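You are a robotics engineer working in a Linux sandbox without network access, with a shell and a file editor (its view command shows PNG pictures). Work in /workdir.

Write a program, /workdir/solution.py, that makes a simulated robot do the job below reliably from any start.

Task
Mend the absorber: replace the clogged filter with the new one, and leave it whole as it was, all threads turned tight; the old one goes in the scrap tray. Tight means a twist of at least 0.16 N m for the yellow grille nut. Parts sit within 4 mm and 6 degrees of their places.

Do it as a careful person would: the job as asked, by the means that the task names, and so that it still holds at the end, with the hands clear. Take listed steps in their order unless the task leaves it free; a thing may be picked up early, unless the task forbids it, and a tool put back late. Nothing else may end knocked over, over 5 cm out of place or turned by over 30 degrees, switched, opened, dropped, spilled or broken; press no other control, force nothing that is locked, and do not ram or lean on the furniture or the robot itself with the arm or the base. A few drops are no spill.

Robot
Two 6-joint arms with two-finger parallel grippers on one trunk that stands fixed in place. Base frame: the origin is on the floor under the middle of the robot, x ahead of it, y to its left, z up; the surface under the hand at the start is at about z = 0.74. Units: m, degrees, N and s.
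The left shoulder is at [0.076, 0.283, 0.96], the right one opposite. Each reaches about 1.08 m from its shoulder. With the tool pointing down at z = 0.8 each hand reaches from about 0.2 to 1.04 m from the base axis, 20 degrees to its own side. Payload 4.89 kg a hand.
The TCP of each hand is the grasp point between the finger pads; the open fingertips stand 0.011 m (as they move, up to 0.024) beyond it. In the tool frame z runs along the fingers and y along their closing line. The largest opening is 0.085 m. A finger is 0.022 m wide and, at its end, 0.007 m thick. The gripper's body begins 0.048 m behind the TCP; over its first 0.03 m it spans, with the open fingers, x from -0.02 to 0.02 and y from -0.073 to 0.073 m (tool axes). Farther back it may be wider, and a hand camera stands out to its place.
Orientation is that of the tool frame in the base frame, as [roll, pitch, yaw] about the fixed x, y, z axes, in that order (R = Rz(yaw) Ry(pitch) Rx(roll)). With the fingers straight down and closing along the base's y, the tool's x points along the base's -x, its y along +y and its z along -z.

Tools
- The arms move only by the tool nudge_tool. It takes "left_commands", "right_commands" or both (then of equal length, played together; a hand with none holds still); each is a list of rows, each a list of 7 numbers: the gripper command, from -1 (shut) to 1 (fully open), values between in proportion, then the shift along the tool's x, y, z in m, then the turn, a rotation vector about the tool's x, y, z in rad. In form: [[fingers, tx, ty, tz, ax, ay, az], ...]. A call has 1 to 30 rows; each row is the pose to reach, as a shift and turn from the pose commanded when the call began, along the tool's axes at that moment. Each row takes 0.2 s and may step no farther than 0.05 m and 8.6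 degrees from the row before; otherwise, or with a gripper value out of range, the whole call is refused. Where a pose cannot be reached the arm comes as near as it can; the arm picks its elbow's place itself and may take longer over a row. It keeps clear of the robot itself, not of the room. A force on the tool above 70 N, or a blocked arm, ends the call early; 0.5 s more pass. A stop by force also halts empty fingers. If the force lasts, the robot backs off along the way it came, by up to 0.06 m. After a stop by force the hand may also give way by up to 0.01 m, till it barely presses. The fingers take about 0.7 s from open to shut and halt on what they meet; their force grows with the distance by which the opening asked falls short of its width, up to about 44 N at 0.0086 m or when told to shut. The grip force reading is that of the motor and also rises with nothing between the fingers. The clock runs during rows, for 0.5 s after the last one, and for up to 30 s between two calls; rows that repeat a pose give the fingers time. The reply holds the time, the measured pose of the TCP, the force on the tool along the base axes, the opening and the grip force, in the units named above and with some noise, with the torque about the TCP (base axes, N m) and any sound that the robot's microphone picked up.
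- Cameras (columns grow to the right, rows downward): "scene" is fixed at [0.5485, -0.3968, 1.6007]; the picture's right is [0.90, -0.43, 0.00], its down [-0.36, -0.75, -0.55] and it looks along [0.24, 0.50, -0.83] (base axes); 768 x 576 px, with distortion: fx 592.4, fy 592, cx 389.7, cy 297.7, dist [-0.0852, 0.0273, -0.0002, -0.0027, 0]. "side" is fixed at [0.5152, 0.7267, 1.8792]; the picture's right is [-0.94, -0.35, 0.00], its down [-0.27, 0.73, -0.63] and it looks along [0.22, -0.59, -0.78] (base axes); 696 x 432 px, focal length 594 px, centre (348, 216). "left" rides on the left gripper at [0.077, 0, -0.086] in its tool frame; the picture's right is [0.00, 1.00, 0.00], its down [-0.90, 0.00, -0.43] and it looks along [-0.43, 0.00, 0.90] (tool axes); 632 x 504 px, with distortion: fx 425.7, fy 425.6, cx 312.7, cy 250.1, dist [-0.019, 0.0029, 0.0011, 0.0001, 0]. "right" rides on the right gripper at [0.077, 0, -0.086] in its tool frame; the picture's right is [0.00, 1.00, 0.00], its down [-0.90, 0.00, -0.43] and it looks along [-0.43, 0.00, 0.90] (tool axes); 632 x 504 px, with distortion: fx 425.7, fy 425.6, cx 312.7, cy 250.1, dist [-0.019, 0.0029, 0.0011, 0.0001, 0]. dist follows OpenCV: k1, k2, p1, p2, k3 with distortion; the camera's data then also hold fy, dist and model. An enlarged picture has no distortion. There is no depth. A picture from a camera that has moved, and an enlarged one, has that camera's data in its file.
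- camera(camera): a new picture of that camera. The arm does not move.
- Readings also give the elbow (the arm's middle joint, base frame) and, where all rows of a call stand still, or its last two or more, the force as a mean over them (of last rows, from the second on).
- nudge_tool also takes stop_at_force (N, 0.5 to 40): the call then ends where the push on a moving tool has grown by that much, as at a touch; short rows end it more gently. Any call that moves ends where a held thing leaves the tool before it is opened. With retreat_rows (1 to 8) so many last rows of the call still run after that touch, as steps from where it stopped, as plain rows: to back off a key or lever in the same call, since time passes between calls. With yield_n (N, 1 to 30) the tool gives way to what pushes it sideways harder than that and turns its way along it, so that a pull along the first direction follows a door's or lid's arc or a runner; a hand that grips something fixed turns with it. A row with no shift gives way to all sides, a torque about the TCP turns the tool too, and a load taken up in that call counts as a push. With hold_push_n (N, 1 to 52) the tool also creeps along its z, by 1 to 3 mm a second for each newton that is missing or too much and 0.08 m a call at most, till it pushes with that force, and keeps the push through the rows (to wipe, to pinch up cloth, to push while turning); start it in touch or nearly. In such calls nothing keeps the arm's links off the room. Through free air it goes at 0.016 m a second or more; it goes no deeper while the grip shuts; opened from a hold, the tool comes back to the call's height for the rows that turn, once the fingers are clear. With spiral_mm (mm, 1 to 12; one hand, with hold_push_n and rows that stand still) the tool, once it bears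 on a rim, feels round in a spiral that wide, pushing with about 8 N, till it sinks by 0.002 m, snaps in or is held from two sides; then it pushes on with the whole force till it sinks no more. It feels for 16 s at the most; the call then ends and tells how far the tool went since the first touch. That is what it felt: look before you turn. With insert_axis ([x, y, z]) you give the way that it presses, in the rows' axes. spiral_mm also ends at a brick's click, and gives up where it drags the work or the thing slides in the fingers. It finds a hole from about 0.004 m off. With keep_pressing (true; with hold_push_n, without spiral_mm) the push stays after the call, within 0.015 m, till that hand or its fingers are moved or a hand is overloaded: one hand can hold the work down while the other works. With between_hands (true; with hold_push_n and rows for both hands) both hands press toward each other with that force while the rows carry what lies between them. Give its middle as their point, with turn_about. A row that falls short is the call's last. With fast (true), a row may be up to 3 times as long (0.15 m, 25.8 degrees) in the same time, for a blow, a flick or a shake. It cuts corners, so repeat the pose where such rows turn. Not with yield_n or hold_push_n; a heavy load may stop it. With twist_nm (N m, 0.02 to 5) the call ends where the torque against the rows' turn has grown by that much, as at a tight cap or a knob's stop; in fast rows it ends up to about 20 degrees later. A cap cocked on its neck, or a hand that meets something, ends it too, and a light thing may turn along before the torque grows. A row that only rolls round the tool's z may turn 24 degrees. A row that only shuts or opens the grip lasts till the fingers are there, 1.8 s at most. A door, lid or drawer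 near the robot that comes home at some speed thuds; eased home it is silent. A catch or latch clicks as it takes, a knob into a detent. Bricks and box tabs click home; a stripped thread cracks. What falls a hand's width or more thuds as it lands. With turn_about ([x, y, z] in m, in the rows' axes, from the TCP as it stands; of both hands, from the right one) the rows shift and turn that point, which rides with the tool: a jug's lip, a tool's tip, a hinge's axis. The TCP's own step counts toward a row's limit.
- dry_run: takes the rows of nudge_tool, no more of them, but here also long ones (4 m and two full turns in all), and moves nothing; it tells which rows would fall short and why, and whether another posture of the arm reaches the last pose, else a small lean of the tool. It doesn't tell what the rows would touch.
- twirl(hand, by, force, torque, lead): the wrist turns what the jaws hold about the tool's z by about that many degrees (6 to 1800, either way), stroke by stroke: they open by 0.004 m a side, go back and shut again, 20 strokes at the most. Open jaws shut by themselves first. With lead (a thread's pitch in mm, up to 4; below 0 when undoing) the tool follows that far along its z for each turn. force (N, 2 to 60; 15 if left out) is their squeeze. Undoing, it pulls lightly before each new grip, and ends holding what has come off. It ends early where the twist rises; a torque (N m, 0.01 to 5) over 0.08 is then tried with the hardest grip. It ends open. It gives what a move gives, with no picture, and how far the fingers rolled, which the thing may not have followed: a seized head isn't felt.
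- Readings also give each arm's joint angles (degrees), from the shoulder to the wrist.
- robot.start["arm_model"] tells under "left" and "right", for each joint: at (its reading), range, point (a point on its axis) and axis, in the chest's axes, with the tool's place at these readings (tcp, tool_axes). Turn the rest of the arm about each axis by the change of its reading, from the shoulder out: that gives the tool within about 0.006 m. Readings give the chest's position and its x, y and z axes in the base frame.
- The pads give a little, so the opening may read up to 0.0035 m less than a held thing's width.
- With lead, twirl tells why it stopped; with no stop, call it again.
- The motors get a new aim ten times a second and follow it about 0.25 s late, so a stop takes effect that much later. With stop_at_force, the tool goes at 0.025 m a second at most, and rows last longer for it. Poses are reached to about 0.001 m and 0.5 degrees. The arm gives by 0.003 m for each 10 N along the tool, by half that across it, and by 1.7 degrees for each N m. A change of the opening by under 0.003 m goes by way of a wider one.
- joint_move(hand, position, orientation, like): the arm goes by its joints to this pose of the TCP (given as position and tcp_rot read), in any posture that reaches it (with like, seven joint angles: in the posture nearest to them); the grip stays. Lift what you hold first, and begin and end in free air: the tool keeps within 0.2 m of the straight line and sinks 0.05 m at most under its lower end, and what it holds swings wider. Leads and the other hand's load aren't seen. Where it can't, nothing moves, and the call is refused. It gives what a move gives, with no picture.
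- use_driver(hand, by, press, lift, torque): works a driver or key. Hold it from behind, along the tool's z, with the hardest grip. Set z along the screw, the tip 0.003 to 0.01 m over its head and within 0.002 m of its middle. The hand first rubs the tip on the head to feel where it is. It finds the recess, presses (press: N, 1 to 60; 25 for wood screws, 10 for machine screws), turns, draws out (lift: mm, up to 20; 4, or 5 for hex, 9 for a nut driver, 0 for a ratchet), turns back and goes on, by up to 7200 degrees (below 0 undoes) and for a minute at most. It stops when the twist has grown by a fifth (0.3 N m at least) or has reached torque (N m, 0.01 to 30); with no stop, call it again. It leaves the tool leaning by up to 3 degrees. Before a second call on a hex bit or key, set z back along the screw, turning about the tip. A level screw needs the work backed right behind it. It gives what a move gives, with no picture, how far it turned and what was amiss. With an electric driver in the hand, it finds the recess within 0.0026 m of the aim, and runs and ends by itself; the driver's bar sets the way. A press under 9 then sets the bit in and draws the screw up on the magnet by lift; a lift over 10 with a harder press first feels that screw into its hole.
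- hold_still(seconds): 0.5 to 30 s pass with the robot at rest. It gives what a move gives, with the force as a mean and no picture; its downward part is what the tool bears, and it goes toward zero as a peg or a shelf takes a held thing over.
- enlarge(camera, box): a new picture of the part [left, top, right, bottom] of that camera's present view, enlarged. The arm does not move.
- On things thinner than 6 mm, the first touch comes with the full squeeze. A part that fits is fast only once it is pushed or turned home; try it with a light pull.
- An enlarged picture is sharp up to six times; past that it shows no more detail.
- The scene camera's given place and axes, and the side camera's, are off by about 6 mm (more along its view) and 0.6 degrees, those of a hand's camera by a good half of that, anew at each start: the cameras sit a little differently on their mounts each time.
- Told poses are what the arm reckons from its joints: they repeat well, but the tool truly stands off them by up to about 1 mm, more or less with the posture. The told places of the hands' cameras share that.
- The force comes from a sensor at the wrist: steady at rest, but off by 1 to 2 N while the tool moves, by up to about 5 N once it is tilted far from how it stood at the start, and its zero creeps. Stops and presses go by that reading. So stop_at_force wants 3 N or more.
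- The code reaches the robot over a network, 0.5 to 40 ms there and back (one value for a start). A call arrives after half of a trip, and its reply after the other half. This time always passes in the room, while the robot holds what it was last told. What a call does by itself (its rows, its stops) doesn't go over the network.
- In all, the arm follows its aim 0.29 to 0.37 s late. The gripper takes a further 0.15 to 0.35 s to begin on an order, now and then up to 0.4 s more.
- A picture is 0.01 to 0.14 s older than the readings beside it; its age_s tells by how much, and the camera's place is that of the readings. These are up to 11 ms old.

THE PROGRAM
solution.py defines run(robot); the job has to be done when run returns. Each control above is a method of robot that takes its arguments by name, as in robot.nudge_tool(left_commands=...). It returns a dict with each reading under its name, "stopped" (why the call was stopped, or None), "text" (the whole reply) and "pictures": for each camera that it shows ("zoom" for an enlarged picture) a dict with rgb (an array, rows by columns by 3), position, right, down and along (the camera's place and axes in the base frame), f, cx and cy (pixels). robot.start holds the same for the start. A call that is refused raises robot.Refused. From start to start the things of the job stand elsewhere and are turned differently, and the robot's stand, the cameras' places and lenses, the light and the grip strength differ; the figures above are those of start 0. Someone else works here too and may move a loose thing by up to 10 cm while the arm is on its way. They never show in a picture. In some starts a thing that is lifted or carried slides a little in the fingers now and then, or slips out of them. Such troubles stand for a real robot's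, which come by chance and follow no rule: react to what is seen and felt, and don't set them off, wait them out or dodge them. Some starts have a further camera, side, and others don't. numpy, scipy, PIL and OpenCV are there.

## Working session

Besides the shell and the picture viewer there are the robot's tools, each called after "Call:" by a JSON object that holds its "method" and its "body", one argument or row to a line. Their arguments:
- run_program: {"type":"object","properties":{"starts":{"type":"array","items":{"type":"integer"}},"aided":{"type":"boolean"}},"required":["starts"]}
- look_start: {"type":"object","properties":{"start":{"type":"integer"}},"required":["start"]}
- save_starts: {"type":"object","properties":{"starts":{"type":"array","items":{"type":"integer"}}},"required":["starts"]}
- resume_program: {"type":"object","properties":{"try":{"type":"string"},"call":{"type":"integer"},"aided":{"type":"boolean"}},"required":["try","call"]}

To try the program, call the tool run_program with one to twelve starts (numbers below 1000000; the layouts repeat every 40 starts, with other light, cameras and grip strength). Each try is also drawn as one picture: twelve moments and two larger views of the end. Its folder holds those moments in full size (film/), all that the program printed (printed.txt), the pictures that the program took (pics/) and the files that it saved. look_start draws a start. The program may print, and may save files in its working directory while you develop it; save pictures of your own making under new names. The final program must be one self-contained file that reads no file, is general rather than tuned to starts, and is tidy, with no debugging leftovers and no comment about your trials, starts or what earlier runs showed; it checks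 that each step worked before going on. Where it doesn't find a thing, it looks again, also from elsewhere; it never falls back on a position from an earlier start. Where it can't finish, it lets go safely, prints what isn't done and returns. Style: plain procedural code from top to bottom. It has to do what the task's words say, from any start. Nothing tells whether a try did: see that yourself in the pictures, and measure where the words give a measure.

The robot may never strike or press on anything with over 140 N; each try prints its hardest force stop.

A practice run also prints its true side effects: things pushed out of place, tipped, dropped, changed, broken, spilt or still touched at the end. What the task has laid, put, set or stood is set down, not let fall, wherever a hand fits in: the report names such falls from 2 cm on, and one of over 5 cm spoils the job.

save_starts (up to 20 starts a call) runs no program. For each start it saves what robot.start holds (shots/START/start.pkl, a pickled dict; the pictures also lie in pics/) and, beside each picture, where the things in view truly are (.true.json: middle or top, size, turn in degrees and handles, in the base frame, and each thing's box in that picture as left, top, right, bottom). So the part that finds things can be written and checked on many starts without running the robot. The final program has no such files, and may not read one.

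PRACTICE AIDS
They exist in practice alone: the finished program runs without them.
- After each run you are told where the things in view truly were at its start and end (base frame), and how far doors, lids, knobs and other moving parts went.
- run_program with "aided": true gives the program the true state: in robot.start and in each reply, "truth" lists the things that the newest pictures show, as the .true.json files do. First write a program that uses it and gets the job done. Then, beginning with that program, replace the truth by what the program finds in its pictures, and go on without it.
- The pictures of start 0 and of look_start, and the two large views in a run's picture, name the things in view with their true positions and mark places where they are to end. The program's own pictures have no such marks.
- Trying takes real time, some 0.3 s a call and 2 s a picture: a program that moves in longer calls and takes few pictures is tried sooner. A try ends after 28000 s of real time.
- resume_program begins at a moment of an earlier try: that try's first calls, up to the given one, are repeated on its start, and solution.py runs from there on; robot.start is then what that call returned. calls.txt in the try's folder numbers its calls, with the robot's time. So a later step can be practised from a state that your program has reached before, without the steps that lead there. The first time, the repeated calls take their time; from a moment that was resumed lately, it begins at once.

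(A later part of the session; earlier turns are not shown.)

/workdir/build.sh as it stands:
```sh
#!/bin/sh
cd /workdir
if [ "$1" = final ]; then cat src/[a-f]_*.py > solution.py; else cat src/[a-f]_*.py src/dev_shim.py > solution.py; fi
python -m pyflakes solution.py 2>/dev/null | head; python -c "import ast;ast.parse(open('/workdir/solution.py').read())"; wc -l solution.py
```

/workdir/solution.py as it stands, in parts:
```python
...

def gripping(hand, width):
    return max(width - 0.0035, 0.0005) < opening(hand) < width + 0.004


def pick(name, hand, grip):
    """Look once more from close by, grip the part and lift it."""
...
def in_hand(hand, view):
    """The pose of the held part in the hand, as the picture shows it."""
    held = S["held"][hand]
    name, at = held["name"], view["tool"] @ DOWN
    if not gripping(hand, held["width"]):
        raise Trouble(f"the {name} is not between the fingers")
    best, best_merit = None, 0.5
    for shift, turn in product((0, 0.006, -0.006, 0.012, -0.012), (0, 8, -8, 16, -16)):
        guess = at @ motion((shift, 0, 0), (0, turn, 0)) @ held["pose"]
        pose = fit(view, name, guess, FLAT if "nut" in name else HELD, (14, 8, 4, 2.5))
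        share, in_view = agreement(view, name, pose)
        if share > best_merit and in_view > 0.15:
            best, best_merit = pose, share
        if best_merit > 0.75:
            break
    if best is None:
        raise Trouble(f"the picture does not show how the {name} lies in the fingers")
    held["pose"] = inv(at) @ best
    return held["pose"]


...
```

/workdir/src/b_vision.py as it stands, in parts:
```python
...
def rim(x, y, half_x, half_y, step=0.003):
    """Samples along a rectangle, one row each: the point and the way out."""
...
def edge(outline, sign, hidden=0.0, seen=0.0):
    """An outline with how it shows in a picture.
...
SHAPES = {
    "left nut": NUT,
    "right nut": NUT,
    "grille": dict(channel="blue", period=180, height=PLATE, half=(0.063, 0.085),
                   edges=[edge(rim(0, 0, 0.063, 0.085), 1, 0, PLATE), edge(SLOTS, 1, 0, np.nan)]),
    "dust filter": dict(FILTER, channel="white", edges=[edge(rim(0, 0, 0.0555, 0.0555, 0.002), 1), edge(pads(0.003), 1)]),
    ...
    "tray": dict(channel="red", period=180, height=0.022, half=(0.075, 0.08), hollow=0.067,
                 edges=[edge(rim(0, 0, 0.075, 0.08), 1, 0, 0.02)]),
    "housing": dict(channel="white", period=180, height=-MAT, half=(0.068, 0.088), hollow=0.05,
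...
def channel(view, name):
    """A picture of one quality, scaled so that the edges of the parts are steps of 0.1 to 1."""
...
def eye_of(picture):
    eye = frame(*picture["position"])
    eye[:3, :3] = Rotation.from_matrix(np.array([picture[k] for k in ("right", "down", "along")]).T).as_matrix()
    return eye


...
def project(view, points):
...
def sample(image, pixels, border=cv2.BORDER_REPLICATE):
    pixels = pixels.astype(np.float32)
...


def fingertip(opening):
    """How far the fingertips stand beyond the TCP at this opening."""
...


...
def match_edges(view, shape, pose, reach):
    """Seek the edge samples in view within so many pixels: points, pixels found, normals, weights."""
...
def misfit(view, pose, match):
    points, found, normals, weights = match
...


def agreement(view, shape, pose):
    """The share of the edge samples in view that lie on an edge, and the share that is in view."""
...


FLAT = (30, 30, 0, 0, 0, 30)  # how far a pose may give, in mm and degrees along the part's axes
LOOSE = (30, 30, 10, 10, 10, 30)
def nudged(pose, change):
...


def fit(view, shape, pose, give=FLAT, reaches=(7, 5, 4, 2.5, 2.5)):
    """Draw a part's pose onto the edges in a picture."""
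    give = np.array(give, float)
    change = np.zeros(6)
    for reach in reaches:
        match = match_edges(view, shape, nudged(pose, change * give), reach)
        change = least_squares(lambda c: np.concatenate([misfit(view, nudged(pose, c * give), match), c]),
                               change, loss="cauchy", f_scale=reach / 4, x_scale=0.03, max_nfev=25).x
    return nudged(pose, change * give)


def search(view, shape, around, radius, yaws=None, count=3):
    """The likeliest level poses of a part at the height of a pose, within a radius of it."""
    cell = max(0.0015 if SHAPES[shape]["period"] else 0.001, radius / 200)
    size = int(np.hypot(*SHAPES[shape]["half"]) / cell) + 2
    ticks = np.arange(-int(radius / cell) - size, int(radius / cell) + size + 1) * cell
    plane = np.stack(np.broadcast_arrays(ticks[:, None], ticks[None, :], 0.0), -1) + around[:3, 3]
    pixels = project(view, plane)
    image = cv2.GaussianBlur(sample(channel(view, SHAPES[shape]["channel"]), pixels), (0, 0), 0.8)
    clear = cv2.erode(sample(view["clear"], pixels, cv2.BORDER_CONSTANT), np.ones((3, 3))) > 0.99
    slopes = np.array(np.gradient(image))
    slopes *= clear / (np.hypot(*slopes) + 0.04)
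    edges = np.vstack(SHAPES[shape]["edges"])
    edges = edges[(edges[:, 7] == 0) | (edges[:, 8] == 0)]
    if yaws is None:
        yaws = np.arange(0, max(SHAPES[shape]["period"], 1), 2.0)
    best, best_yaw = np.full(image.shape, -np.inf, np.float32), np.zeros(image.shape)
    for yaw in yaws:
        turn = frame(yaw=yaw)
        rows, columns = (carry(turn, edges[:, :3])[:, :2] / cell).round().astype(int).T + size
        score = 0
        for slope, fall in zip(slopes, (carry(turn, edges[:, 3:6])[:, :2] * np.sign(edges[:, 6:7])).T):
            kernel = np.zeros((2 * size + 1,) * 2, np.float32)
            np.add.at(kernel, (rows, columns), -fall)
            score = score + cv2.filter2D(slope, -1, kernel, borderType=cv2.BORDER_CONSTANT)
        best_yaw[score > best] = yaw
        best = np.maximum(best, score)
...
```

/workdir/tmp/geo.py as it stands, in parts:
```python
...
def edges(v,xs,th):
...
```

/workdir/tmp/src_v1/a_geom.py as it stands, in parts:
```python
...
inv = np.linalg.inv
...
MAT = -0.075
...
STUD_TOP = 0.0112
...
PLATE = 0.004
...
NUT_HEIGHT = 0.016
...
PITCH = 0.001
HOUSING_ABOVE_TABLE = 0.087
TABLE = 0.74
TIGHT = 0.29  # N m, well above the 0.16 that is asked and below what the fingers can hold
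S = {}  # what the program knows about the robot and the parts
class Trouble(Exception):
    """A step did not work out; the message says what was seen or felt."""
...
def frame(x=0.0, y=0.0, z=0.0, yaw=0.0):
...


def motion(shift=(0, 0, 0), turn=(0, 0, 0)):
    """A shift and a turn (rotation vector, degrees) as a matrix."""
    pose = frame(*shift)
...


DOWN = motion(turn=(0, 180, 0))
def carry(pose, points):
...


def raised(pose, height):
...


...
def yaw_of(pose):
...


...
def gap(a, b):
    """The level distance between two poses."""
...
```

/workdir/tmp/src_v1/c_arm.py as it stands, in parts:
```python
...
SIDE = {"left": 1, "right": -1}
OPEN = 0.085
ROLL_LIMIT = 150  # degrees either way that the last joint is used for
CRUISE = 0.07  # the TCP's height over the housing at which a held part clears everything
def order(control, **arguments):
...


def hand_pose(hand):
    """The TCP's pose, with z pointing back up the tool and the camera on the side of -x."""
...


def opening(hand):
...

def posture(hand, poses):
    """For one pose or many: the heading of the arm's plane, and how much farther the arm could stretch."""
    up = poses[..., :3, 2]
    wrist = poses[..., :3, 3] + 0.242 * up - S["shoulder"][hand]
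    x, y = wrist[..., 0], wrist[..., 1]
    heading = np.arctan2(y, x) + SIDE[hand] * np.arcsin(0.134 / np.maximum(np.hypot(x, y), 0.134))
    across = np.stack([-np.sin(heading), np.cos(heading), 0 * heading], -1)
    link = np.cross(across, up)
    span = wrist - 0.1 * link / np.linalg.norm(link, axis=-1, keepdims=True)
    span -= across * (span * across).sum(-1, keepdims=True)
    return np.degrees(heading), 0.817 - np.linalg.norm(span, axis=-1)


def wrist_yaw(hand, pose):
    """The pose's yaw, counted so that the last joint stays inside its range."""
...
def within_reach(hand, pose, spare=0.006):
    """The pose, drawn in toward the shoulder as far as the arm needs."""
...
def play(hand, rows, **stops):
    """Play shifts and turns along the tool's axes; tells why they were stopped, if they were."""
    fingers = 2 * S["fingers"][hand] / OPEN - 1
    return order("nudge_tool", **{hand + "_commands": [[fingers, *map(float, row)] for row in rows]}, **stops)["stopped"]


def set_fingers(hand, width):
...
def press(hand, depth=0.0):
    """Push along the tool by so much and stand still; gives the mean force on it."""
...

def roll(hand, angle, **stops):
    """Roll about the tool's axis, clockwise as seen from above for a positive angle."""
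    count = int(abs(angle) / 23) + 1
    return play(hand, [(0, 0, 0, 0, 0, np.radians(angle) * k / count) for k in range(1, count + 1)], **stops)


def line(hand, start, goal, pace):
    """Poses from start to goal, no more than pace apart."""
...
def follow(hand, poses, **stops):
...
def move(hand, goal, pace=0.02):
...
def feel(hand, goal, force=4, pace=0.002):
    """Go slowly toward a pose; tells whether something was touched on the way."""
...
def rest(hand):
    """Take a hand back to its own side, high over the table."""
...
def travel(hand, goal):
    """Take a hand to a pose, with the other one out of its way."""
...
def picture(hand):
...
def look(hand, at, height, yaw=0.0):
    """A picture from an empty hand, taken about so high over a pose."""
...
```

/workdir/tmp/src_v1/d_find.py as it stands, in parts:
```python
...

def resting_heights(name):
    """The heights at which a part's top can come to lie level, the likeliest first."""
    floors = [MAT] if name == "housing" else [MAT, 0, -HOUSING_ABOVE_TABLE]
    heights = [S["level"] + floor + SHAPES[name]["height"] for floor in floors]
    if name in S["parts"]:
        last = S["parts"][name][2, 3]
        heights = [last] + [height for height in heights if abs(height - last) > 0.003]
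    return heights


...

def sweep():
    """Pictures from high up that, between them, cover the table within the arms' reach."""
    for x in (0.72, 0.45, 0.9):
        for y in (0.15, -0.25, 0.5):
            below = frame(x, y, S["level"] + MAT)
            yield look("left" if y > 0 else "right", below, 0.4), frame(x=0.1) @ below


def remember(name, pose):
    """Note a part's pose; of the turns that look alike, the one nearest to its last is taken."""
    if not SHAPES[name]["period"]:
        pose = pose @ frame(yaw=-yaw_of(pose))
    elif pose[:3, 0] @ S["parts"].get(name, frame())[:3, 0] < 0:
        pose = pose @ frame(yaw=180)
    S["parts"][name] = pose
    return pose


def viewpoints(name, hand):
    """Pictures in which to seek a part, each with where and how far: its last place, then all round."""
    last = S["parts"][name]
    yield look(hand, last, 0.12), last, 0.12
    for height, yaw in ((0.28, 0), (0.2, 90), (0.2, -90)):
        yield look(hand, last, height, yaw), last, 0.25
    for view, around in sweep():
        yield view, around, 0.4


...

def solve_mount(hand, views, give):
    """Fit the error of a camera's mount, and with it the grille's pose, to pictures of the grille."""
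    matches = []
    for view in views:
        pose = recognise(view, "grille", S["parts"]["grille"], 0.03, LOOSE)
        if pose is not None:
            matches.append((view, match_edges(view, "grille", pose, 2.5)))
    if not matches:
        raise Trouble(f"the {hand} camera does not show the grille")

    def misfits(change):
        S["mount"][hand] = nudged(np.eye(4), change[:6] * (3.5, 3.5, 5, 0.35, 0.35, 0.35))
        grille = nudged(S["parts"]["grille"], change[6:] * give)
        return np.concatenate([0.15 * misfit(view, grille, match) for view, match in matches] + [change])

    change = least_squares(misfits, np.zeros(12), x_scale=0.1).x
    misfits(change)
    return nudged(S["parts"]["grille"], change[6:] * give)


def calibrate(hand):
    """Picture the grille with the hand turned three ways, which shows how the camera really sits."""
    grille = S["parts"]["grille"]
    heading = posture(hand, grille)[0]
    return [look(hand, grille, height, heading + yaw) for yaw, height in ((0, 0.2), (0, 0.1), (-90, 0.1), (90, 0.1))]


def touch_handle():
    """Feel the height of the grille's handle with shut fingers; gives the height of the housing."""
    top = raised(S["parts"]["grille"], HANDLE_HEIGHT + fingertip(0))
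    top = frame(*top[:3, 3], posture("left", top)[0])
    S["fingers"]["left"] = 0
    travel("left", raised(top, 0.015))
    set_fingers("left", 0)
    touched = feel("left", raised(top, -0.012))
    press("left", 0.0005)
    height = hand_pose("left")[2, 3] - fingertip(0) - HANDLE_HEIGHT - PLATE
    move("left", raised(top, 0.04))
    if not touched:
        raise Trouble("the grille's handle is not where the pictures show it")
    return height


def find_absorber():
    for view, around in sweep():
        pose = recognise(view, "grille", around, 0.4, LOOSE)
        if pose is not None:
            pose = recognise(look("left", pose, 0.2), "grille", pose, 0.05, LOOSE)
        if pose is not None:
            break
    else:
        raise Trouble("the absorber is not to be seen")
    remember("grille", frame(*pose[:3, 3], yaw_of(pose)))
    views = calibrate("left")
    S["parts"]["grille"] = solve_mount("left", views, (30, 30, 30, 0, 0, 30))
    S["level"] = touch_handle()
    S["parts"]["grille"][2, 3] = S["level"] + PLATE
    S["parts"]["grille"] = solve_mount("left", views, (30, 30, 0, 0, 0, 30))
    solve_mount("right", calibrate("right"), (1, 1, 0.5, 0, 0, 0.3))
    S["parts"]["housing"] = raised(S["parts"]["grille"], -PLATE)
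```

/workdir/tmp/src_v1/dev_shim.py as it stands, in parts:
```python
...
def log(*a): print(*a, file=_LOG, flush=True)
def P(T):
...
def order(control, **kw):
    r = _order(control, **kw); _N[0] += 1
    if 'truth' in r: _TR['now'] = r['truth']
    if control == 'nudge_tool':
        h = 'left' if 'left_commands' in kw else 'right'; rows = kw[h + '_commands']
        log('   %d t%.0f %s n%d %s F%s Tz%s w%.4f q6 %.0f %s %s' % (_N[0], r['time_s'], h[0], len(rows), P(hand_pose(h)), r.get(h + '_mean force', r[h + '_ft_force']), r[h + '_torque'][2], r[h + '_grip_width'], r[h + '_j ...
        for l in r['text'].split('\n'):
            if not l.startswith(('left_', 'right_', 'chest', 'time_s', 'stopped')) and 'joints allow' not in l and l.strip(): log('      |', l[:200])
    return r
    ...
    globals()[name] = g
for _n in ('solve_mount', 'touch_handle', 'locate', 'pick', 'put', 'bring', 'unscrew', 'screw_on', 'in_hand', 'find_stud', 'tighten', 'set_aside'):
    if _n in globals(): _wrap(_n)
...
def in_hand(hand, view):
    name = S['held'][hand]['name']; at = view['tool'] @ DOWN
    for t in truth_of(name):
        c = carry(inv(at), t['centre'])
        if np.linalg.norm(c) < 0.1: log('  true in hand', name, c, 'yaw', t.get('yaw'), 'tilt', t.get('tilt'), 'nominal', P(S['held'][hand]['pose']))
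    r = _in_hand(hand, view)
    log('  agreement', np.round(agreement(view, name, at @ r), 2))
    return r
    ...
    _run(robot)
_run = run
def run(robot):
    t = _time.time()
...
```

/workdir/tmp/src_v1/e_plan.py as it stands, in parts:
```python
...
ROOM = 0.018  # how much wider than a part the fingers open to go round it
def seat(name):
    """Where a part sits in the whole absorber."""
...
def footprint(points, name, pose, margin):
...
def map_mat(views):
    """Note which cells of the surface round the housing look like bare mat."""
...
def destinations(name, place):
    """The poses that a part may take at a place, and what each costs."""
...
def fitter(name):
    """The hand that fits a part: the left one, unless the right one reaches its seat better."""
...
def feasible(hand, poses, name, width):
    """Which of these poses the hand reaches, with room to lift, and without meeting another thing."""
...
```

```bash
cd /workdir && python - <<'E'
p='src/b_vision.py'
s=open(p).read()
s=s.replace('edge(rim(0, 0, 0.075, 0.08), 1, 0, 0.02)','edge(rim(0, 0, 0.075, 0.08), 1, 0.001, 0.01)')
s=s.replace('edges = edges[(edges[:, 7] == 0) | (edges[:, 8] == 0)]','edges = edges[np.nanmin(edges[:, 7:], axis=1) < 0.002]')
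s=s.replace('''def search(view, shape, around, radius, yaws=None, count=3):''','''def search(view, shape, around, radius, count=3):''')
s=s.replace('''    if yaws is None:
        yaws = np.arange(0, max(SHAPES[shape]["period"], 1), 2.0)
''','')
s=s.replace('    for yaw in yaws:\n','    for yaw in np.arange(0, max(SHAPES[shape]["period"], 1), 2.0):\n')
open(p,'w').write(s)

p='src/c_arm.py'
s=open(p).read()
s=s.replace('''    return order("nudge_tool", **{hand + "_commands": [[fingers, *map(float, row)] for row in rows]}, **stops)["stopped"]
''','''    reply = order("nudge_tool", **{hand + "_commands": [[fingers, *map(float, row)] for row in rows]}, **stops)
    held = S["held"].get(hand)
    if held and not gripping(hand, held["width"]):
        raise Trouble(f"the {held['name']} has slipped out of the fingers")
    return reply["stopped"]
''')
s=s.replace('''def posture(hand, poses):''','''def gripping(hand, width):
    return max(width - 0.0035, 0.0005) < opening(hand) < width + 0.004


def posture(hand, poses):''')
s=s.replace('''def roll(hand, angle, **stops):
    """Roll about the tool's axis, clockwise as seen from above for a positive angle."""
    count = int(abs(angle) / 23) + 1
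    return play(hand, [(0, 0, 0, 0, 0, np.radians(angle) * k / count) for k in range(1, count + 1)], **stops)
''','''def roll(hand, angle, axis, **stops):
    """Roll about a line along the tool through axis (x, y), clockwise from above for a positive angle."""
    count = int(abs(angle) / 23) + 1
    rows = [(0, 0, 0, 0, 0, np.radians(angle) * k / count) for k in range(1, count + 1)]
    return play(hand, rows, turn_about=[-float(axis[0]), float(axis[1]), 0.0], **stops)
''')
open(p,'w').write(s)

p='src/d_find.py'
s=open(p).read()
a=s.index('def resting_heights'); b=s.index('def sweep')
s=s[:a]+'''SURE = 0.65  # the merit from which a picture counts as showing a part


def filter_kind(view, pose):
    """Which of the three filters lies there, by the colour of its pad."""
    x, y = np.meshgrid(np.linspace(-0.04, 0.04, 9), [-0.04, -0.03, -0.02, 0.02, 0.03, 0.04])
    pad = project(view, carry(pose, np.stack([x, y, 0 * x - 0.011], -1)))
    bar = project(view, carry(pose, np.stack([x, y / 15, 0 * x], -1)))
    if np.median(sample(channel(view, "brown"), pad)) > np.median(sample(channel(view, "brown"), bar)) + 0.08:
        return "clogged filter"
    return "dust filter" if np.median(sample(channel(view, "white"), pad)) > 1.05 else "new filter"


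def merit(view, name, pose):
    """How well a picture bears out that the part is there: 0 not at all, 1 fully."""
    if "filter" in name and filter_kind(view, pose) != name:
        return 0
    share, in_view = agreement(view, name, pose)
    return share * min(1, in_view / 0.6)


def resting_heights(name):
    """The heights at which a part's top can come to lie level, the likeliest first."""
    floors = [MAT] if name == "housing" else [MAT, 0, -HOUSING_ABOVE_TABLE]
    heights = [S["level"] + floor + SHAPES[name]["height"] for floor in floors]
    if name in S["parts"]:
        last = S["parts"][name][2, 3]
        heights = [last] + [height for height in heights if abs(height - last) > 0.003]
    return heights


def recognise(view, name, around, radius, give=FLAT, least=SURE):
    """The pose of a part that a picture shows within a radius of a pose, or None."""
    twins = [pose for other, pose in S["parts"].items() if other != name and SHAPES[other] is SHAPES[name]]
    best = None
    for rank, height in enumerate(resting_heights(name)):
        guesses = search(view, name, frame(*around[:2, 3], height), radius)
        for guess in guesses if rank else [around] + guesses:
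            pose = fit(view, name, guess, give)
            worth = merit(view, name, pose) - 0.08 * (rank > 0)
            if worth > least and all(gap(pose, twin) > 0.02 for twin in twins):
                best, least = pose, worth
        if least > 0.8:
            break
    return best


'''+s[b:]
a=s.index('def viewpoints'); b=s.index('def solve_mount')
s=s[:a]+'''def overviews(hand, last):
    """Wider pictures in which to seek a part, each with where and how far: near its last place, then all round."""
    for height, yaw in ((0.28, 0), (0.2, 90), (0.2, -90)):
        yield look(hand, last, height, yaw), last, 0.25
    for view, around in sweep():
        yield view, around, 0.4


def nearer_hand(pose):
    spare = {hand: posture(hand, frame(*pose[:3, 3]))[1] for hand in SIDE}
    return "left" if spare["left"] > min(-0.04, spare["right"]) else "right"


def look_closely(name, guess, hand, yaw):
    hand = hand or nearer_hand(guess)
    return recognise(look(hand, guess, 0.12, yaw), name, guess, 0.12)


def locate(name, hand=None, yaw=0.0):
    """Find a part with a hand's camera, from close by, and note its pose."""
    last = S["parts"][name]
    pose = look_closely(name, last, hand, yaw)
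    if pose is None:
        for view, around, radius in overviews(hand or nearer_hand(last), last):
            guess = recognise(view, name, around, radius, least=0.4)
            pose = None if guess is None else look_closely(name, guess, hand, yaw)
            if pose is not None:
                break
        else:
            raise Trouble(f"the {name} is not to be seen")
    return remember(name, pose)


'''+s[b:]
a=s.index('def solve_mount'); b=s.index('def touch_handle')
s=s[:a]+'''def solve_mount(hand, views, give):
    """Fit the error of a camera's mount, and with it the grille's pose, to pictures of the grille."""
    matches = []
    for view in views:
        pose = recognise(view, "grille", S["parts"]["grille"], 0.03, LOOSE, 0.5)
        if pose is not None:
            matches.append((view, match_edges(view, "grille", fit(view, "grille", pose, LOOSE), 2.5)))

    def misfits(change):
        S["mount"][hand] = nudged(np.eye(4), change[:6] * (3.5, 3.5, 5, 0.35, 0.35, 0.35))
        grille = nudged(S["parts"]["grille"], change[6:] * give)
        return np.concatenate([0.15 * misfit(view, grille, match) for view, match in matches] + [change])

    change = least_squares(misfits, np.zeros(12), x_scale=0.1).x
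    misfits(change)
    grille = nudged(S["parts"]["grille"], change[6:] * give)
    if len(matches) < 3 or max(np.abs(misfit(view, grille, match)).mean() for view, match in matches) > 1.2:
        del S["mount"][hand]
        raise Trouble(f"the {hand} camera's pictures of the grille do not agree")
    return grille


def calibrate(hand, give):
    """Picture the grille with the hand turned three ways, which shows how the camera really sits."""
    grille = S["parts"]["grille"]
    for turn in (0, 25, -25):
        heading = posture(hand, grille)[0] + turn
        views = [look(hand, grille, height, heading + yaw) for yaw, height in ((0, 0.2), (0, 0.1), (-90, 0.1), (90, 0.1))]
        try:
            return solve_mount(hand, views, give), views
        except Trouble as trouble:
            reason = trouble
    raise reason


'''+s[b:]
s=s.replace('''    views = calibrate("left")
    S["parts"]["grille"] = solve_mount("left", views, (30, 30, 30, 0, 0, 30))
''','''    S["parts"]["grille"], views = calibrate("left", (30, 30, 30, 0, 0, 30))
''')
s=s.replace('''    solve_mount("right", calibrate("right"), (1, 1, 0.5, 0, 0, 0.3))
''','''    calibrate("right", (1, 1, 0.5, 0, 0, 0.3))
''')
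s=s.replace('''        pose = recognise(view, "grille", around, 0.4, LOOSE)
        if pose is not None:
            pose = recognise(look("left", pose, 0.2), "grille", pose, 0.05, LOOSE)''','''        pose = recognise(view, "grille", around, 0.4, LOOSE, 0.4)
        if pose is not None:
            pose = recognise(look("left", pose, 0.2), "grille", pose, 0.05, LOOSE, 0.55)''')
open(p,'w').write(s)
E
cat > src/f_hands.py <<'E'


# ---------------------------------------------------------------- picking up and setting down

HELD = (30, 30, 10, 15, 15, 30)  # how far a part's pose in the fingers may give
ASIDE = [(0, 0), (0.0015, 0), (-0.0015, 0), (0, 0.0015), (0, -0.0015)]  # successive aims at a tight fit


def pick(name, hand, grip):
    """Look once more from close by, grip the part and lift it."""
    S["fingers"][hand] = grip["width"] + ROOM
    travel(hand, within_reach(hand, raised(S["parts"][name] @ grip["pose"], 0.06)))
    view = picture(hand)
    pose = fit(view, name, S["parts"][name], FLAT, (12, 7, 4, 2.5))
    if merit(view, name, pose) < 0.45:
        raise Trouble(f"the {name} is no longer where it was seen")
    goal = remember(name, pose) @ grip["pose"]
    move(hand, raised(goal, 0.025))
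    if feel(hand, goal, 5, 0.003) and hand_pose(hand)[2, 3] > goal[2, 3] + 0.003:
        raise Trouble(f"the fingers met something on their way to the {name}")
    set_fingers(hand, 0)
    if not gripping(hand, grip["width"]):
        raise Trouble(f"the fingers shut to {opening(hand):.4f} m, which is not the {name}")
    lift(name, hand, grip)


def lift(name, hand, grip):
    stuck = feel(hand, within_reach(hand, raised(hand_pose(hand), 0.025), 0.001), 12, 0.005)
    if stuck or not gripping(hand, grip["width"]):
        raise Trouble(f"the {name} did not come up with the fingers")
    S["held"][hand] = dict(name=name, width=grip["width"], pose=inv(grip["pose"]))


def in_hand(hand, view):
    """The pose of the held part in the hand, as the picture shows it."""
    held = S["held"][hand]
    name, at = held["name"], view["tool"] @ DOWN
    best, best_share = None, 0.5
    for turn, shift in product((0,) if "nut" in name else (0, 8, -8, 16, -16), (0, 0.004, -0.004, 0.008, -0.008)):
        guess = at @ motion((shift, 0, 0), (0, turn, 0)) @ held["pose"]
        pose = fit(view, name, guess, FLAT if "nut" in name else HELD, (12, 8, 5, 4, 2.5))
        share, in_view = agreement(view, name, pose)
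        if share > best_share and in_view > 0.15:
            best, best_share = pose, share
        if best_share > 0.8:
            break
    if best is None:
        raise Trouble(f"the picture does not show how the {name} lies in the fingers")
    held["pose"] = inv(at) @ (best @ frame(yaw=yaw_of(at) - yaw_of(best)) if "nut" in name else best)
    return held["pose"]


def land(hand, goal, slack):
    """Lower what is held till it rests, giving way to the side; gives its height over the goal."""
    free = press(hand)
    stuck = 0
    while stuck < 3:
        before = hand_pose(hand)[2, 3]
        touched = feel(hand, raised(goal, -0.005))
        at = hand_pose(hand)
        if not touched or at[2, 3] < goal[2, 3] + slack:
            break
        stuck += 1 if at[2, 3] > before - 0.001 else 0.25
        push = (press(hand, 0.001) - free)[:2]
        goal = frame(*at[:2, 3] - goal[:2, 3] + np.clip(0.0003 * push, -0.001, 0.001)) @ goal
    return hand_pose(hand)[2, 3] - goal[2, 3]


def release(hand, width):
    """Open the fingers a little and draw them up."""
    held = S["held"].pop(hand, None)
    if held:
        pose = hand_pose(hand) @ held["pose"]
        S["parts"][held["name"]] = frame(*pose[:2, 3], S["level"] + MAT + SHAPES[held["name"]]["height"], yaw_of(pose))
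    set_fingers(hand, width + ROOM)
    move(hand, within_reach(hand, raised(hand_pose(hand), 0.03), 0.001), 0.01)


def put(hand, target, place):
    """Set the held part down in a pose; lets go, and tells so, only when it is felt to rest there."""
    held = S["held"][hand]
    name = held["name"]
    rim_height = {"mat": MAT + 0.005, "tray": MAT + 0.022, "housing": STUD_TOP if name == "grille" else 0.002}[place]
    clear = S["level"] + rim_height + SHAPES[name]["height"] + 0.008 - target[2, 3]
    travel(hand, within_reach(hand, raised(target @ inv(held["pose"]), clear + 0.02)))
    for aim in ASIDE if place == "housing" else ASIDE[:1]:
        goal = frame(*aim) @ target @ inv(in_hand(hand, picture(hand)))
        if place == "housing":
            feel(hand, within_reach(hand, raised(goal, clear), 0.0005), 6, 0.005)
            rests = abs(land(hand, goal, 0.002)) < 0.003
        else:
            feel(hand, raised(goal, -0.008), 4, 0.003)
            rests = abs(hand_pose(hand)[2, 3] - goal[2, 3]) < (0.003 if place == "tray" else 0.006)
        if rests:
            release(hand, held["width"])
            S["parts"][name] = target
            return True
        move(hand, within_reach(hand, raised(goal, clear + 0.02)), 0.005)
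    return False


def set_aside(hand):
    """Set the held part down on a free spot of the mat."""
    held = S["held"][hand]
    for _ in range(4):
        spots, costs = destinations(held["name"], "mat")
        good, strains = feasible(hand, spots @ inv(held["pose"]), held["name"], held["width"])
        if not good.any():
            break
        spot = spots[np.where(good, costs + strains, np.inf).argmin()]
        if put(hand, spot, "mat"):
            return
        S["bare"] &= ~footprint(S["cells"], held["name"], spot, 0)
    raise Trouble(f"there is no room on the mat for the {held['name']}")


def let_go(hand):
    """After a trouble: set down what a hand still holds, and draw the hand up."""
    held = S["held"].get(hand)
    try:
        if held and gripping(hand, held["width"]):
            set_aside(hand)
    except Trouble:
        if hand in S["held"] and gripping(hand, held["width"]):
            at = hand_pose(hand)
            follow(hand, line(hand, at, raised(at, S["level"] - HOUSING_ABOVE_TABLE - at[2, 3]), 0.003), stop_at_force=4)
    if hand in S["held"] or hand_pose(hand)[2, 3] < S["level"] + CRUISE - 0.01:
        release(hand, min(opening(hand), OPEN - ROOM))


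# ---------------------------------------------------------------- the nuts

NUT_GRIP = dict(pose=frame(z=fingertip(0.028) - 0.013), width=0.028)
THREAD = 0.0055  # how far a nut travels between the start of the thread and its seat
STROKE = 2 * ROLL_LIMIT


def over_nut(hand, nut, turn, axis):
    """The upright hand's pose on a nut, with the last joint turned so far and the nut's axis at (x, y)."""
    pose = frame(*nut[:3, 3]) @ NUT_GRIP["pose"]
    return pose @ frame(yaw=posture(hand, pose)[0] + turn) @ frame(-axis[0], -axis[1])


def regrip(hand, nut, turn):
    """Open round a nut, roll to the start of a stroke and shut again; gives the twist read when open."""
    goal = over_nut(hand, nut, turn, S["middle"][hand])
    if opening(hand) < NUT_GRIP["width"] + 0.005:
        set_fingers(hand, NUT_GRIP["width"] + 0.014)
    back = wrist_yaw(hand, hand_pose(hand)) - wrist_yaw(hand, goal)
    if abs(back) > 5:
        move(hand, over_nut(hand, nut, turn + back, S["middle"][hand])) if gap(hand_pose(hand), nut) > 0.003 else None
        roll(hand, back, S["middle"][hand])
    move(hand, goal)
    zero = S["readings"][hand + "_torque"][2]
    set_fingers(hand, 0)
    if not gripping(hand, NUT_GRIP["width"]):
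        raise Trouble(f"the fingers shut to {opening(hand):.4f} m, which is not the nut")
    return zero


def on_thread(hand, weight):
    """Pull lightly at the gripped nut: does it hold the hand back?"""
    for _ in range(3):
        before = hand_pose(hand)[2, 3]
        pull = weight - press(hand, -0.0015)[2]
        if hand_pose(hand)[2, 3] < before + 0.0006 and pull > 2:
            press(hand, 0.001)
            return True
    return False


def unscrew(name, hand):
    """Turn a nut off its stud, stroke by stroke, and lift it."""
    start = over_nut(hand, locate(name, hand), -ROLL_LIMIT, S["middle"][hand])
    S["fingers"][hand] = NUT_GRIP["width"] + ROOM
    travel(hand, within_reach(hand, raised(start, 0.022), 0.0005))
    weight = press(hand)[2]
    if feel(hand, start, 5, 0.003):
        raise Trouble(f"the fingers met something on their way to the {name}")
    for _ in range(12):
        regrip(hand, S["parts"][name], -ROLL_LIMIT)
        stopped = roll(hand, -STROKE, S["middle"][hand])
        if stopped:
            raise Trouble(f"undoing the {name} was stopped: {stopped}")
        S["parts"][name] = raised(S["parts"][name], PITCH * STROKE / 360)
        if S["parts"][name][2, 3] > seat(name)[2, 3] + THREAD - 0.001 and not on_thread(hand, weight):
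            return lift(name, hand, NUT_GRIP)
    raise Trouble(f"the {name} does not come off")


def find_stud(name, view):
    """The seat of a nut, corrected by where the picture shows the tip of its stud."""
    tip = raised(seat(name), STUD_TOP - PLATE - NUT_HEIGHT)
    for guess in search(view, "stud", tip, 0.005, count=2):
        pose = fit(view, "stud", guess, FLAT, (4, 2.5))
        if merit(view, "stud", pose) > 0.7:
            return frame(*pose[:2, 3], seat(name)[2, 3])
    return seat(name)


def start_thread(name, hand):
    """Set the held nut on its stud and turn it till it is felt to have caught; gives the nut's seat."""
    for aim in ASIDE:
        travel(hand, within_reach(hand, raised(over_nut(hand, seat(name), ROLL_LIMIT, (0, 0)), 0.035)))
        view = picture(hand)
        axis, home = in_hand(hand, view)[:2, 3], find_stud(name, view)
        if abs(axis[0]) > 0.006:
            raise Trouble(f"the {name} has slid to the edge of the fingers")
        S["middle"][hand] = (0, axis[1])
        goal = frame(*aim) @ over_nut(hand, raised(home, THREAD), ROLL_LIMIT, axis)
        move(hand, within_reach(hand, raised(goal, 0.008), 0.0005), 0.01)
        weight = press(hand)[2]
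        if abs(land(hand, goal, 0.001)) < 0.004:
            press(hand, 0.0015)
            roll(hand, STROKE, axis, twist_nm=0.1)
            if on_thread(hand, weight):
                S["held"].pop(hand)
                S["parts"][name] = raised(home, THREAD - PITCH * STROKE / 360)
                return home
    raise Trouble(f"the {name} does not catch on its thread")


def tighten(hand, zero):
    """Turn the gripped nut on in small steps; tells whether the twist has reached TIGHT."""
    twists = [0, 0]
    while min(twists[-2:]) < TIGHT:
        pose = hand_pose(hand)
        at_limit = wrist_yaw(hand, pose) - posture(hand, pose)[0] < -ROLL_LIMIT - 12
        if at_limit or (len(twists) > 14 and np.mean(twists[-3:]) < 0.08):
            return False
        roll(hand, 2 if twists[-1] > TIGHT - 0.05 else 5, S["middle"][hand])
        twists.append(S["readings"][hand + "_torque"][2] - zero)
    return True


def screw_on(name, hand):
    """Run the held nut down its stud and tighten it."""
    home = start_thread(name, hand)
    angle, snug = STROKE, False
    for _ in range(12):
        S["parts"][name] = raised(home, max(THREAD - PITCH * angle / 360, 0))
        zero = regrip(hand, raised(S["parts"][name], 0.0005), ROLL_LIMIT)
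        before = wrist_yaw(hand, hand_pose(hand))
        press(hand, 0.0005)
        snug = snug or bool(roll(hand, STROKE, S["middle"][hand], twist_nm=0.1))
        tight = snug and tighten(hand, zero)
        angle += before - wrist_yaw(hand, hand_pose(hand))
        if tight:
            release(hand, NUT_GRIP["width"])
            if PITCH * angle / 360 < THREAD - 0.002:
                raise Trouble(f"the {name} jammed after {angle / 360:.1f} turns")
            S["parts"][name] = home
            return
        snug = snug and S["readings"][hand + "_torque"][2] - zero > 0.08
    raise Trouble(f"the {name} does not get tight")


# ---------------------------------------------------------------- the job

STEPS = [("left nut", "mat"), ("right nut", "mat"), ("grille", "mat"), ("dust filter", "mat"),
         ("clogged filter", "tray"), ("new filter", "housing"), ("dust filter", "housing"),
         ("grille", "housing"), ("right nut", "housing"), ("left nut", "housing")]


def in_place(name, place):
    """Look whether a part that was just set down lies where it belongs."""
    meant = S["parts"][name]
    if place == "tray":
        meant = frame(*locate("tray")[:2, 3], meant[2, 3])
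    pose = locate(name)
    return gap(pose, meant) < (0.02 if place == "tray" else 0.004) and abs(pose[2, 3] - meant[2, 3]) < 0.003


def carry_once(name, place):
    """Take a part to a place, or to a spot on the way if no one grip serves; tells if it got there."""
    if "nut" in name and gap(S["parts"][name], seat(name)) < 0.005:
        unscrew(name, fitter(name))
        set_aside(fitter(name))
        return place == "mat"
    if place == "tray":
        locate("tray")
    locate(name)
    way, stop = plan(name, place), place
    if way is None:
        way, stop = plan(name, "mat"), "mat"
    if way is None:
        raise Trouble(f"neither hand can grip the {name} where it lies")
    hand, grip, target = way
    if stop == "housing" and "nut" not in name:
        target = inv(S["parts"]["housing"]) @ target
        target = locate("housing", hand, yaw_of(S["parts"]["housing"] @ target @ grip["pose"])) @ target
    pick(name, hand, grip)
    if stop == "mat":
        set_aside(hand)
        return place == "mat"
    if "nut" in name:
        screw_on(name, hand)
    elif not put(hand, target, stop):
        raise Trouble(f"the {name} does not come to rest in the {place}")
    return in_place(name, place)


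def bring(name, place):
    """Get a part to a place, beginning anew from where it lies whenever something goes wrong."""
    reason = "it did not stay where it was set"
    for _ in range(8):
        try:
            if carry_once(name, place):
                return
        except (Trouble, S["robot"].Refused) as trouble:
            reason = trouble
            print(f"Starting over with the {name}: {trouble}.")
            for hand in SIDE:
                let_go(hand)
    raise Trouble(reason)


def survey():
    """Find the absorber, the tray, the new filter and the free room on the mat."""
    find_absorber()
    housing = S["parts"]["housing"]
    for name in ("left nut", "right nut", "dust filter", "clogged filter"):
        S["parts"][name] = seat(name)
    views = [look(hand, housing @ frame(-0.06, 0.22 * SIDE[hand], MAT), 0.33) for hand in ("left", "right")]
    for name in ("tray", "new filter"):
        S["parts"][name] = raised(housing, MAT + SHAPES[name]["height"])
        for view in views[::-1]:
            guess = recognise(view, name, S["parts"][name], 0.45, least=0.45)
            if guess is not None:
                S["parts"][name] = guess
                break
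        locate(name)
    map_mat(views)


def begin(robot):
    start = robot.start
    S.clear()
    S.update(robot=robot, readings=dict(start), mount={}, parts={}, held={}, level=TABLE + HOUSING_ABOVE_TABLE)
    S["fingers"] = {hand: OPEN for hand in SIDE}
    S["middle"] = {hand: (0, 0) for hand in SIDE}
    S["shoulder"] = {hand: np.add(start["chest position"], start["arm_model"][hand]["point"][0]) for hand in SIDE}
    S["eye in tool"] = {hand: inv(hand_pose(hand) @ DOWN) @ eye_of(start["pictures"][hand]) for hand in SIDE}


def run(robot):
    begin(robot)
    steps = list(STEPS)
    try:
        survey()
        while steps:
            bring(*steps[0])
            steps.pop(0)
        print("The filter is changed, the absorber is whole and both nuts are tight.")
    except (Trouble, robot.Refused) as trouble:
        print(f"Stopped: {trouble}.")
        print("Not done: " + ", ".join(f"{name} to the {place}" for name, place in steps) + ".")
    for hand in SIDE:
        let_go(hand)
        rest(hand)
E
python - <<'E'
p='/workdir/src/f_hands.py'
s=open(p).read()
s=s.replace('''        move(hand, over_nut(hand, nut, turn + back, S["middle"][hand])) if gap(hand_pose(hand), nut) > 0.003 else None
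        roll(hand, back, S["middle"][hand])
''','''        roll(hand, back, carry(inv(hand_pose(hand)), nut[:3, 3]))
''')
open(p,'w').write(s)
p='/workdir/src/dev_shim.py'
s=open(p).read()
s=s.replace("if 'commands' not in k} or ''","if 'commands' not in k and k != 'turn_about'} or ''")
s=s.replace("r['stopped'][:110]","r['stopped'].replace('the force on the tool changed by as much as was asked', 'touch').replace('; the commanded pose is now the measured one', '')[:110]")
s=s.replace("np.linalg.norm(c) < 0.1","np.linalg.norm(c) < 0.06")
s=s.replace("'tighten', 'set_aside')","'tighten', 'set_aside', 'start_thread', 'let_go', 'in_place')")
s=s.replace('''_run = run
def run(robot):''','''_plan = plan
def plan(name, place):
    r = _plan(name, place)
    log('  plan', name, place, None if r is None else (r[0], P(r[1]['pose']), r[1]['width'], P(r[2])))
    return r
_solve = solve_mount
def solve_mount(hand, views, give):
    g = _solve(hand, views, give)
    log('  residuals', [round(float(np.abs(misfit(v, g, match_edges(v, 'grille', g, 2.5))).mean()), 2) for v in views], [round(float(agreement(v, 'grille', g)[0]), 2) for v in views])
    return g
_run = run
def run(robot):''')
open(p,'w').write(s)
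E
./build.sh
```

```text
1264 solution.py
```

```bash
cd /workdir && python - <<'E'
p='src/b_vision.py'
s=open(p).read()
s=s.replace('''    give = np.array(give, float)
''','''    give = np.array(give, float) * [1, 1, 1, 1, 1, SHAPES[shape]["period"] > 0]
''')
open(p,'w').write(s)
p='src/f_hands.py'
s=open(p).read()
s=s.replace('''inv(at) @ (best @ frame(yaw=yaw_of(at) - yaw_of(best)) if "nut" in name else best)''','inv(at) @ best')
open(p,'w').write(s)
p='src/d_find.py'
s=open(p).read()
s=s.replace('''    if not SHAPES[name]["period"]:
        pose = pose @ frame(yaw=-yaw_of(pose))
    elif pose[:3, 0]''','''    if pose[:3, 0]''')
open(p,'w').write(s)
E
./build.sh
```

```text
1262 solution.py
```

Call:
{"method": "run_program", "body": {
  "starts": [0,1,3,4,17,29],
  "aided": true
}}

```text
start 0: the program ran to its end; ended at 806 s after 398 calls; force stops 0; side effects: none; picture: runs/019_start0/film.png
truly, at the start (base frame, m): new filter middle [0.905, -0.075, 0.761], turned -90.0 degrees; white dust filter middle [0.82, 0.12, 0.817], turned -90.0 degrees; blue grille middle [0.82, 0.12, 0.837], turned -90.0 degrees; yellow grille nut middle [0.82, 0.193, 0.839], turned -90.0 degrees; yellow grille nut middle [0.82, 0.047, 0.839], turned -90.0 degrees; scrap tray top [0.738, -0.15, 0.756], turned -90.0 degrees; scrap tray middle [0.738, -0.15, 0.763], turned -90.0 degrees
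truly, at the end (base frame, m): new filter middle [0.818, 0.12, 0.799], turned -90.0 degrees; white dust filter middle [0.818, 0.121, 0.817], turned -90.0 degrees; blue grille middle [0.818, 0.12, 0.837], turned -90.0 degrees; yellow grille nut middle [0.819, 0.194, 0.839], turned -72.0 degrees; yellow grille nut middle [0.819, 0.048, 0.839], turned -61.0 degrees; clogged filter middle [0.738, -0.15, 0.765], turned -90.0 degrees; scrap tray top [0.738, -0.15, 0.756], turned -90.0 degrees
The filter is changed, the absorber is whole and both nuts are tight.

start 1: the program ran to its end; ended at 845 s after 409 calls; force stops 0; side effects: none; picture: runs/019_start1/film.png
truly, at the start (base frame, m): new filter middle [0.905, -0.125, 0.761], turned -90.0 degrees; white dust filter middle [0.82, 0.07, 0.817], turned -90.0 degrees; blue grille middle [0.82, 0.07, 0.837], turned -90.0 degrees; yellow grille nut middle [0.82, 0.143, 0.839], turned -90.0 degrees; yellow grille nut middle [0.82, -0.003, 0.839], turned -90.0 degrees; scrap tray top [0.738, -0.2, 0.756], turned -90.0 degrees; scrap tray middle [0.738, -0.2, 0.763], turned -90.0 degrees; absorber housing middle [0.82, 0.07, 0.795], turned -90.0 degrees; absorber work board middle [0.81, 0.07, 0.75], turned -90.0 degrees
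truly, at the end (base frame, m): new filter middle [0.818, 0.067, 0.799], turned -90.0 degrees; white dust filter middle [0.818, 0.067, 0.817], turned -90.0 degrees; blue grille middle [0.819, 0.067, 0.837], turned -90.0 degrees; yellow grille nut middle [0.819, 0.141, 0.839], turned -98.0 degrees; yellow grille nut middle [0.819, -0.005, 0.839], turned -50.0 degrees; clogged filter middle [0.736, -0.202, 0.765], turned -90.0 degrees; scrap tray top [0.738, -0.201, 0.756], turned -90.0 degrees; teal t-shirt middle [0.729, 0.685, 0.778], its own corners (two of the hem, then the upper outer ends) [[0.738, 0.807, 0.746], [0.719, 0.658, 0.745], [0.786, 0.679, 0.745], [0.753, 0.723, 0.75]], the middle of its top edge [0.755, 0.727, 0.77], 18% lying open; laundry basket middle [0.725, 0.69, 0.78], turned -90.0 degrees
The filter is changed, the absorber is whole and both nuts are tight.

start 3: the program ran to its end; ended at 803 s after 404 calls; force stops 0; side effects: none; picture: runs/019_start3/film.png
truly, at the start (base frame, m): new filter middle [0.955, -0.175, 0.761], turned -90.0 degrees; white dust filter middle [0.87, 0.02, 0.817], turned -90.0 degrees; blue grille middle [0.87, 0.02, 0.837], turned -90.0 degrees; yellow grille nut middle [0.87, 0.093, 0.839], turned -90.0 degrees; yellow grille nut middle [0.87, -0.053, 0.839], turned -90.0 degrees; scrap tray top [0.788, -0.25, 0.756], turned -90.0 degrees; absorber housing middle [0.87, 0.02, 0.795], turned -90.0 degrees
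truly, at the end (base frame, m): new filter middle [0.869, 0.02, 0.799], turned -91.0 degrees; white dust filter middle [0.868, 0.02, 0.817], turned -90.0 degrees; blue grille middle [0.868, 0.019, 0.837], turned -90.0 degrees; yellow grille nut middle [0.869, 0.093, 0.839], turned -48.0 degrees; yellow grille nut middle [0.869, -0.053, 0.839], turned -124.0 degrees; clogged filter middle [0.782, -0.25, 0.765], turned -90.0 degrees; scrap tray top [0.788, -0.25, 0.756], turned -90.0 degrees; teal t-shirt middle [0.779, 0.635, 0.778], its own corners (two of the hem, then the upper outer ends) [[0.788, 0.757, 0.746], [0.769, 0.608, 0.745], [0.836, 0.629, 0.745], [0.803, 0.673, 0.75]], the middle of its top edge [0.805, 0.677, 0.77], 18% lying open; laundry basket middle [0.775, 0.64, 0.78], turned -90.0 degrees
The filter is changed, the absorber is whole and both nuts are tight.

start 4: the program ran to its end; ended at 927 s after 476 calls; force stops 0; side effects: none; picture: runs/019_start4/film.png
truly, at the start (base frame, m): new filter middle [0.923, -0.116, 0.761], turned 95.0 degrees; white dust filter middle [0.82, 0.17, 0.817], turned -90.0 degrees; blue grille middle [0.82, 0.17, 0.837], turned -90.0 degrees; yellow grille nut middle [0.82, 0.243, 0.839], turned -90.0 degrees; yellow grille nut middle [0.82, 0.097, 0.839], turned -90.0 degrees; scrap tray top [0.738, -0.1, 0.756], turned -90.0 degrees; scrap tray middle [0.738, -0.1, 0.763], turned -90.0 degrees; absorber housing middle [0.82, 0.17, 0.795], turned -90.0 degrees
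truly, at the end (base frame, m): new filter middle [0.822, 0.172, 0.799], turned 90.0 degrees; white dust filter middle [0.822, 0.171, 0.817], turned -90.0 degrees; blue grille middle [0.822, 0.171, 0.837], turned -90.0 degrees; yellow grille nut middle [0.822, 0.244, 0.839], turned 166.0 degrees; yellow grille nut middle [0.821, 0.098, 0.839], turned 173.0 degrees; clogged filter middle [0.739, -0.099, 0.765], turned -90.0 degrees; scrap tray top [0.739, -0.1, 0.756], turned -90.0 degrees
The filter is changed, the absorber is whole and both nuts are tight.

start 17: the program ran to its end; ended at 115 s after 48 calls; force stops 0; side effects: none; picture: runs/019_start17/film.png
truly, at the start (base frame, m): new filter middle [1.004, -0.05, 0.761], turned 108.0 degrees; white dust filter middle [0.92, 0.22, 0.817], turned -90.0 degrees; blue grille middle [0.92, 0.22, 0.837], turned -90.0 degrees; yellow grille nut middle [0.92, 0.293, 0.839], turned -90.0 degrees; yellow grille nut middle [0.92, 0.147, 0.839], turned -90.0 degrees; scrap tray top [0.838, -0.05, 0.756], turned -90.0 degrees; scrap tray middle [0.838, -0.05, 0.763], turned -90.0 degrees; absorber housing middle [0.92, 0.22, 0.795], turned -90.0 degrees; absorber work board middle [0.91, 0.22, 0.75], turned -90.0 degrees
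truly, at the end (base frame, m): new filter middle [1.004, -0.05, 0.761], turned 108.0 degrees; white dust filter middle [0.92, 0.22, 0.817], turned -90.0 degrees; blue grille middle [0.92, 0.22, 0.837], turned -90.0 degrees; yellow grille nut middle [0.92, 0.293, 0.839], turned -90.0 degrees; yellow grille nut middle [0.92, 0.147, 0.839], turned -90.0 degrees; scrap tray top [0.838, -0.05, 0.756], turned -90.0 degrees
Stopped: the right camera's pictures of the grille do not agree.
Not done: left nut to the mat, right nut to the mat, grille to the mat, dust filter to the mat, clogged filter to the tray, new filter to the housing, dust filter to the housing, grille to the housing, right nut to the housing, left nut to the housing.

start 29: the program ran to its end; ended at 820 s after 391 calls; force stops 0; side effects: none; picture: runs/019_start29/film.png
truly, at the start (base frame, m): new filter middle [0.948, -0.146, 0.761], turned -7.0 degrees; white dust filter middle [0.87, 0.07, 0.817], turned -90.0 degrees; blue grille middle [0.87, 0.07, 0.837], turned -90.0 degrees; yellow grille nut middle [0.87, 0.143, 0.839], turned -90.0 degrees; yellow grille nut middle [0.87, -0.003, 0.839], turned -90.0 degrees; scrap tray top [0.788, -0.2, 0.756], turned -90.0 degrees; scrap tray middle [0.788, -0.2, 0.763], turned -90.0 degrees; absorber housing middle [0.87, 0.07, 0.795], turned -90.0 degrees
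truly, at the end (base frame, m): new filter middle [0.869, 0.071, 0.799], turned -90.0 degrees; white dust filter middle [0.868, 0.071, 0.817], turned -90.0 degrees; blue grille middle [0.868, 0.07, 0.837], turned -90.0 degrees; yellow grille nut middle [0.869, 0.143, 0.839], turned -73.0 degrees; yellow grille nut middle [0.869, -0.003, 0.839], turned -89.0 degrees; clogged filter middle [0.787, -0.199, 0.765], turned -90.0 degrees; scrap tray top [0.788, -0.2, 0.756], turned -90.0 degrees
The filter is changed, the absorber is whole and both nuts are tight.
```

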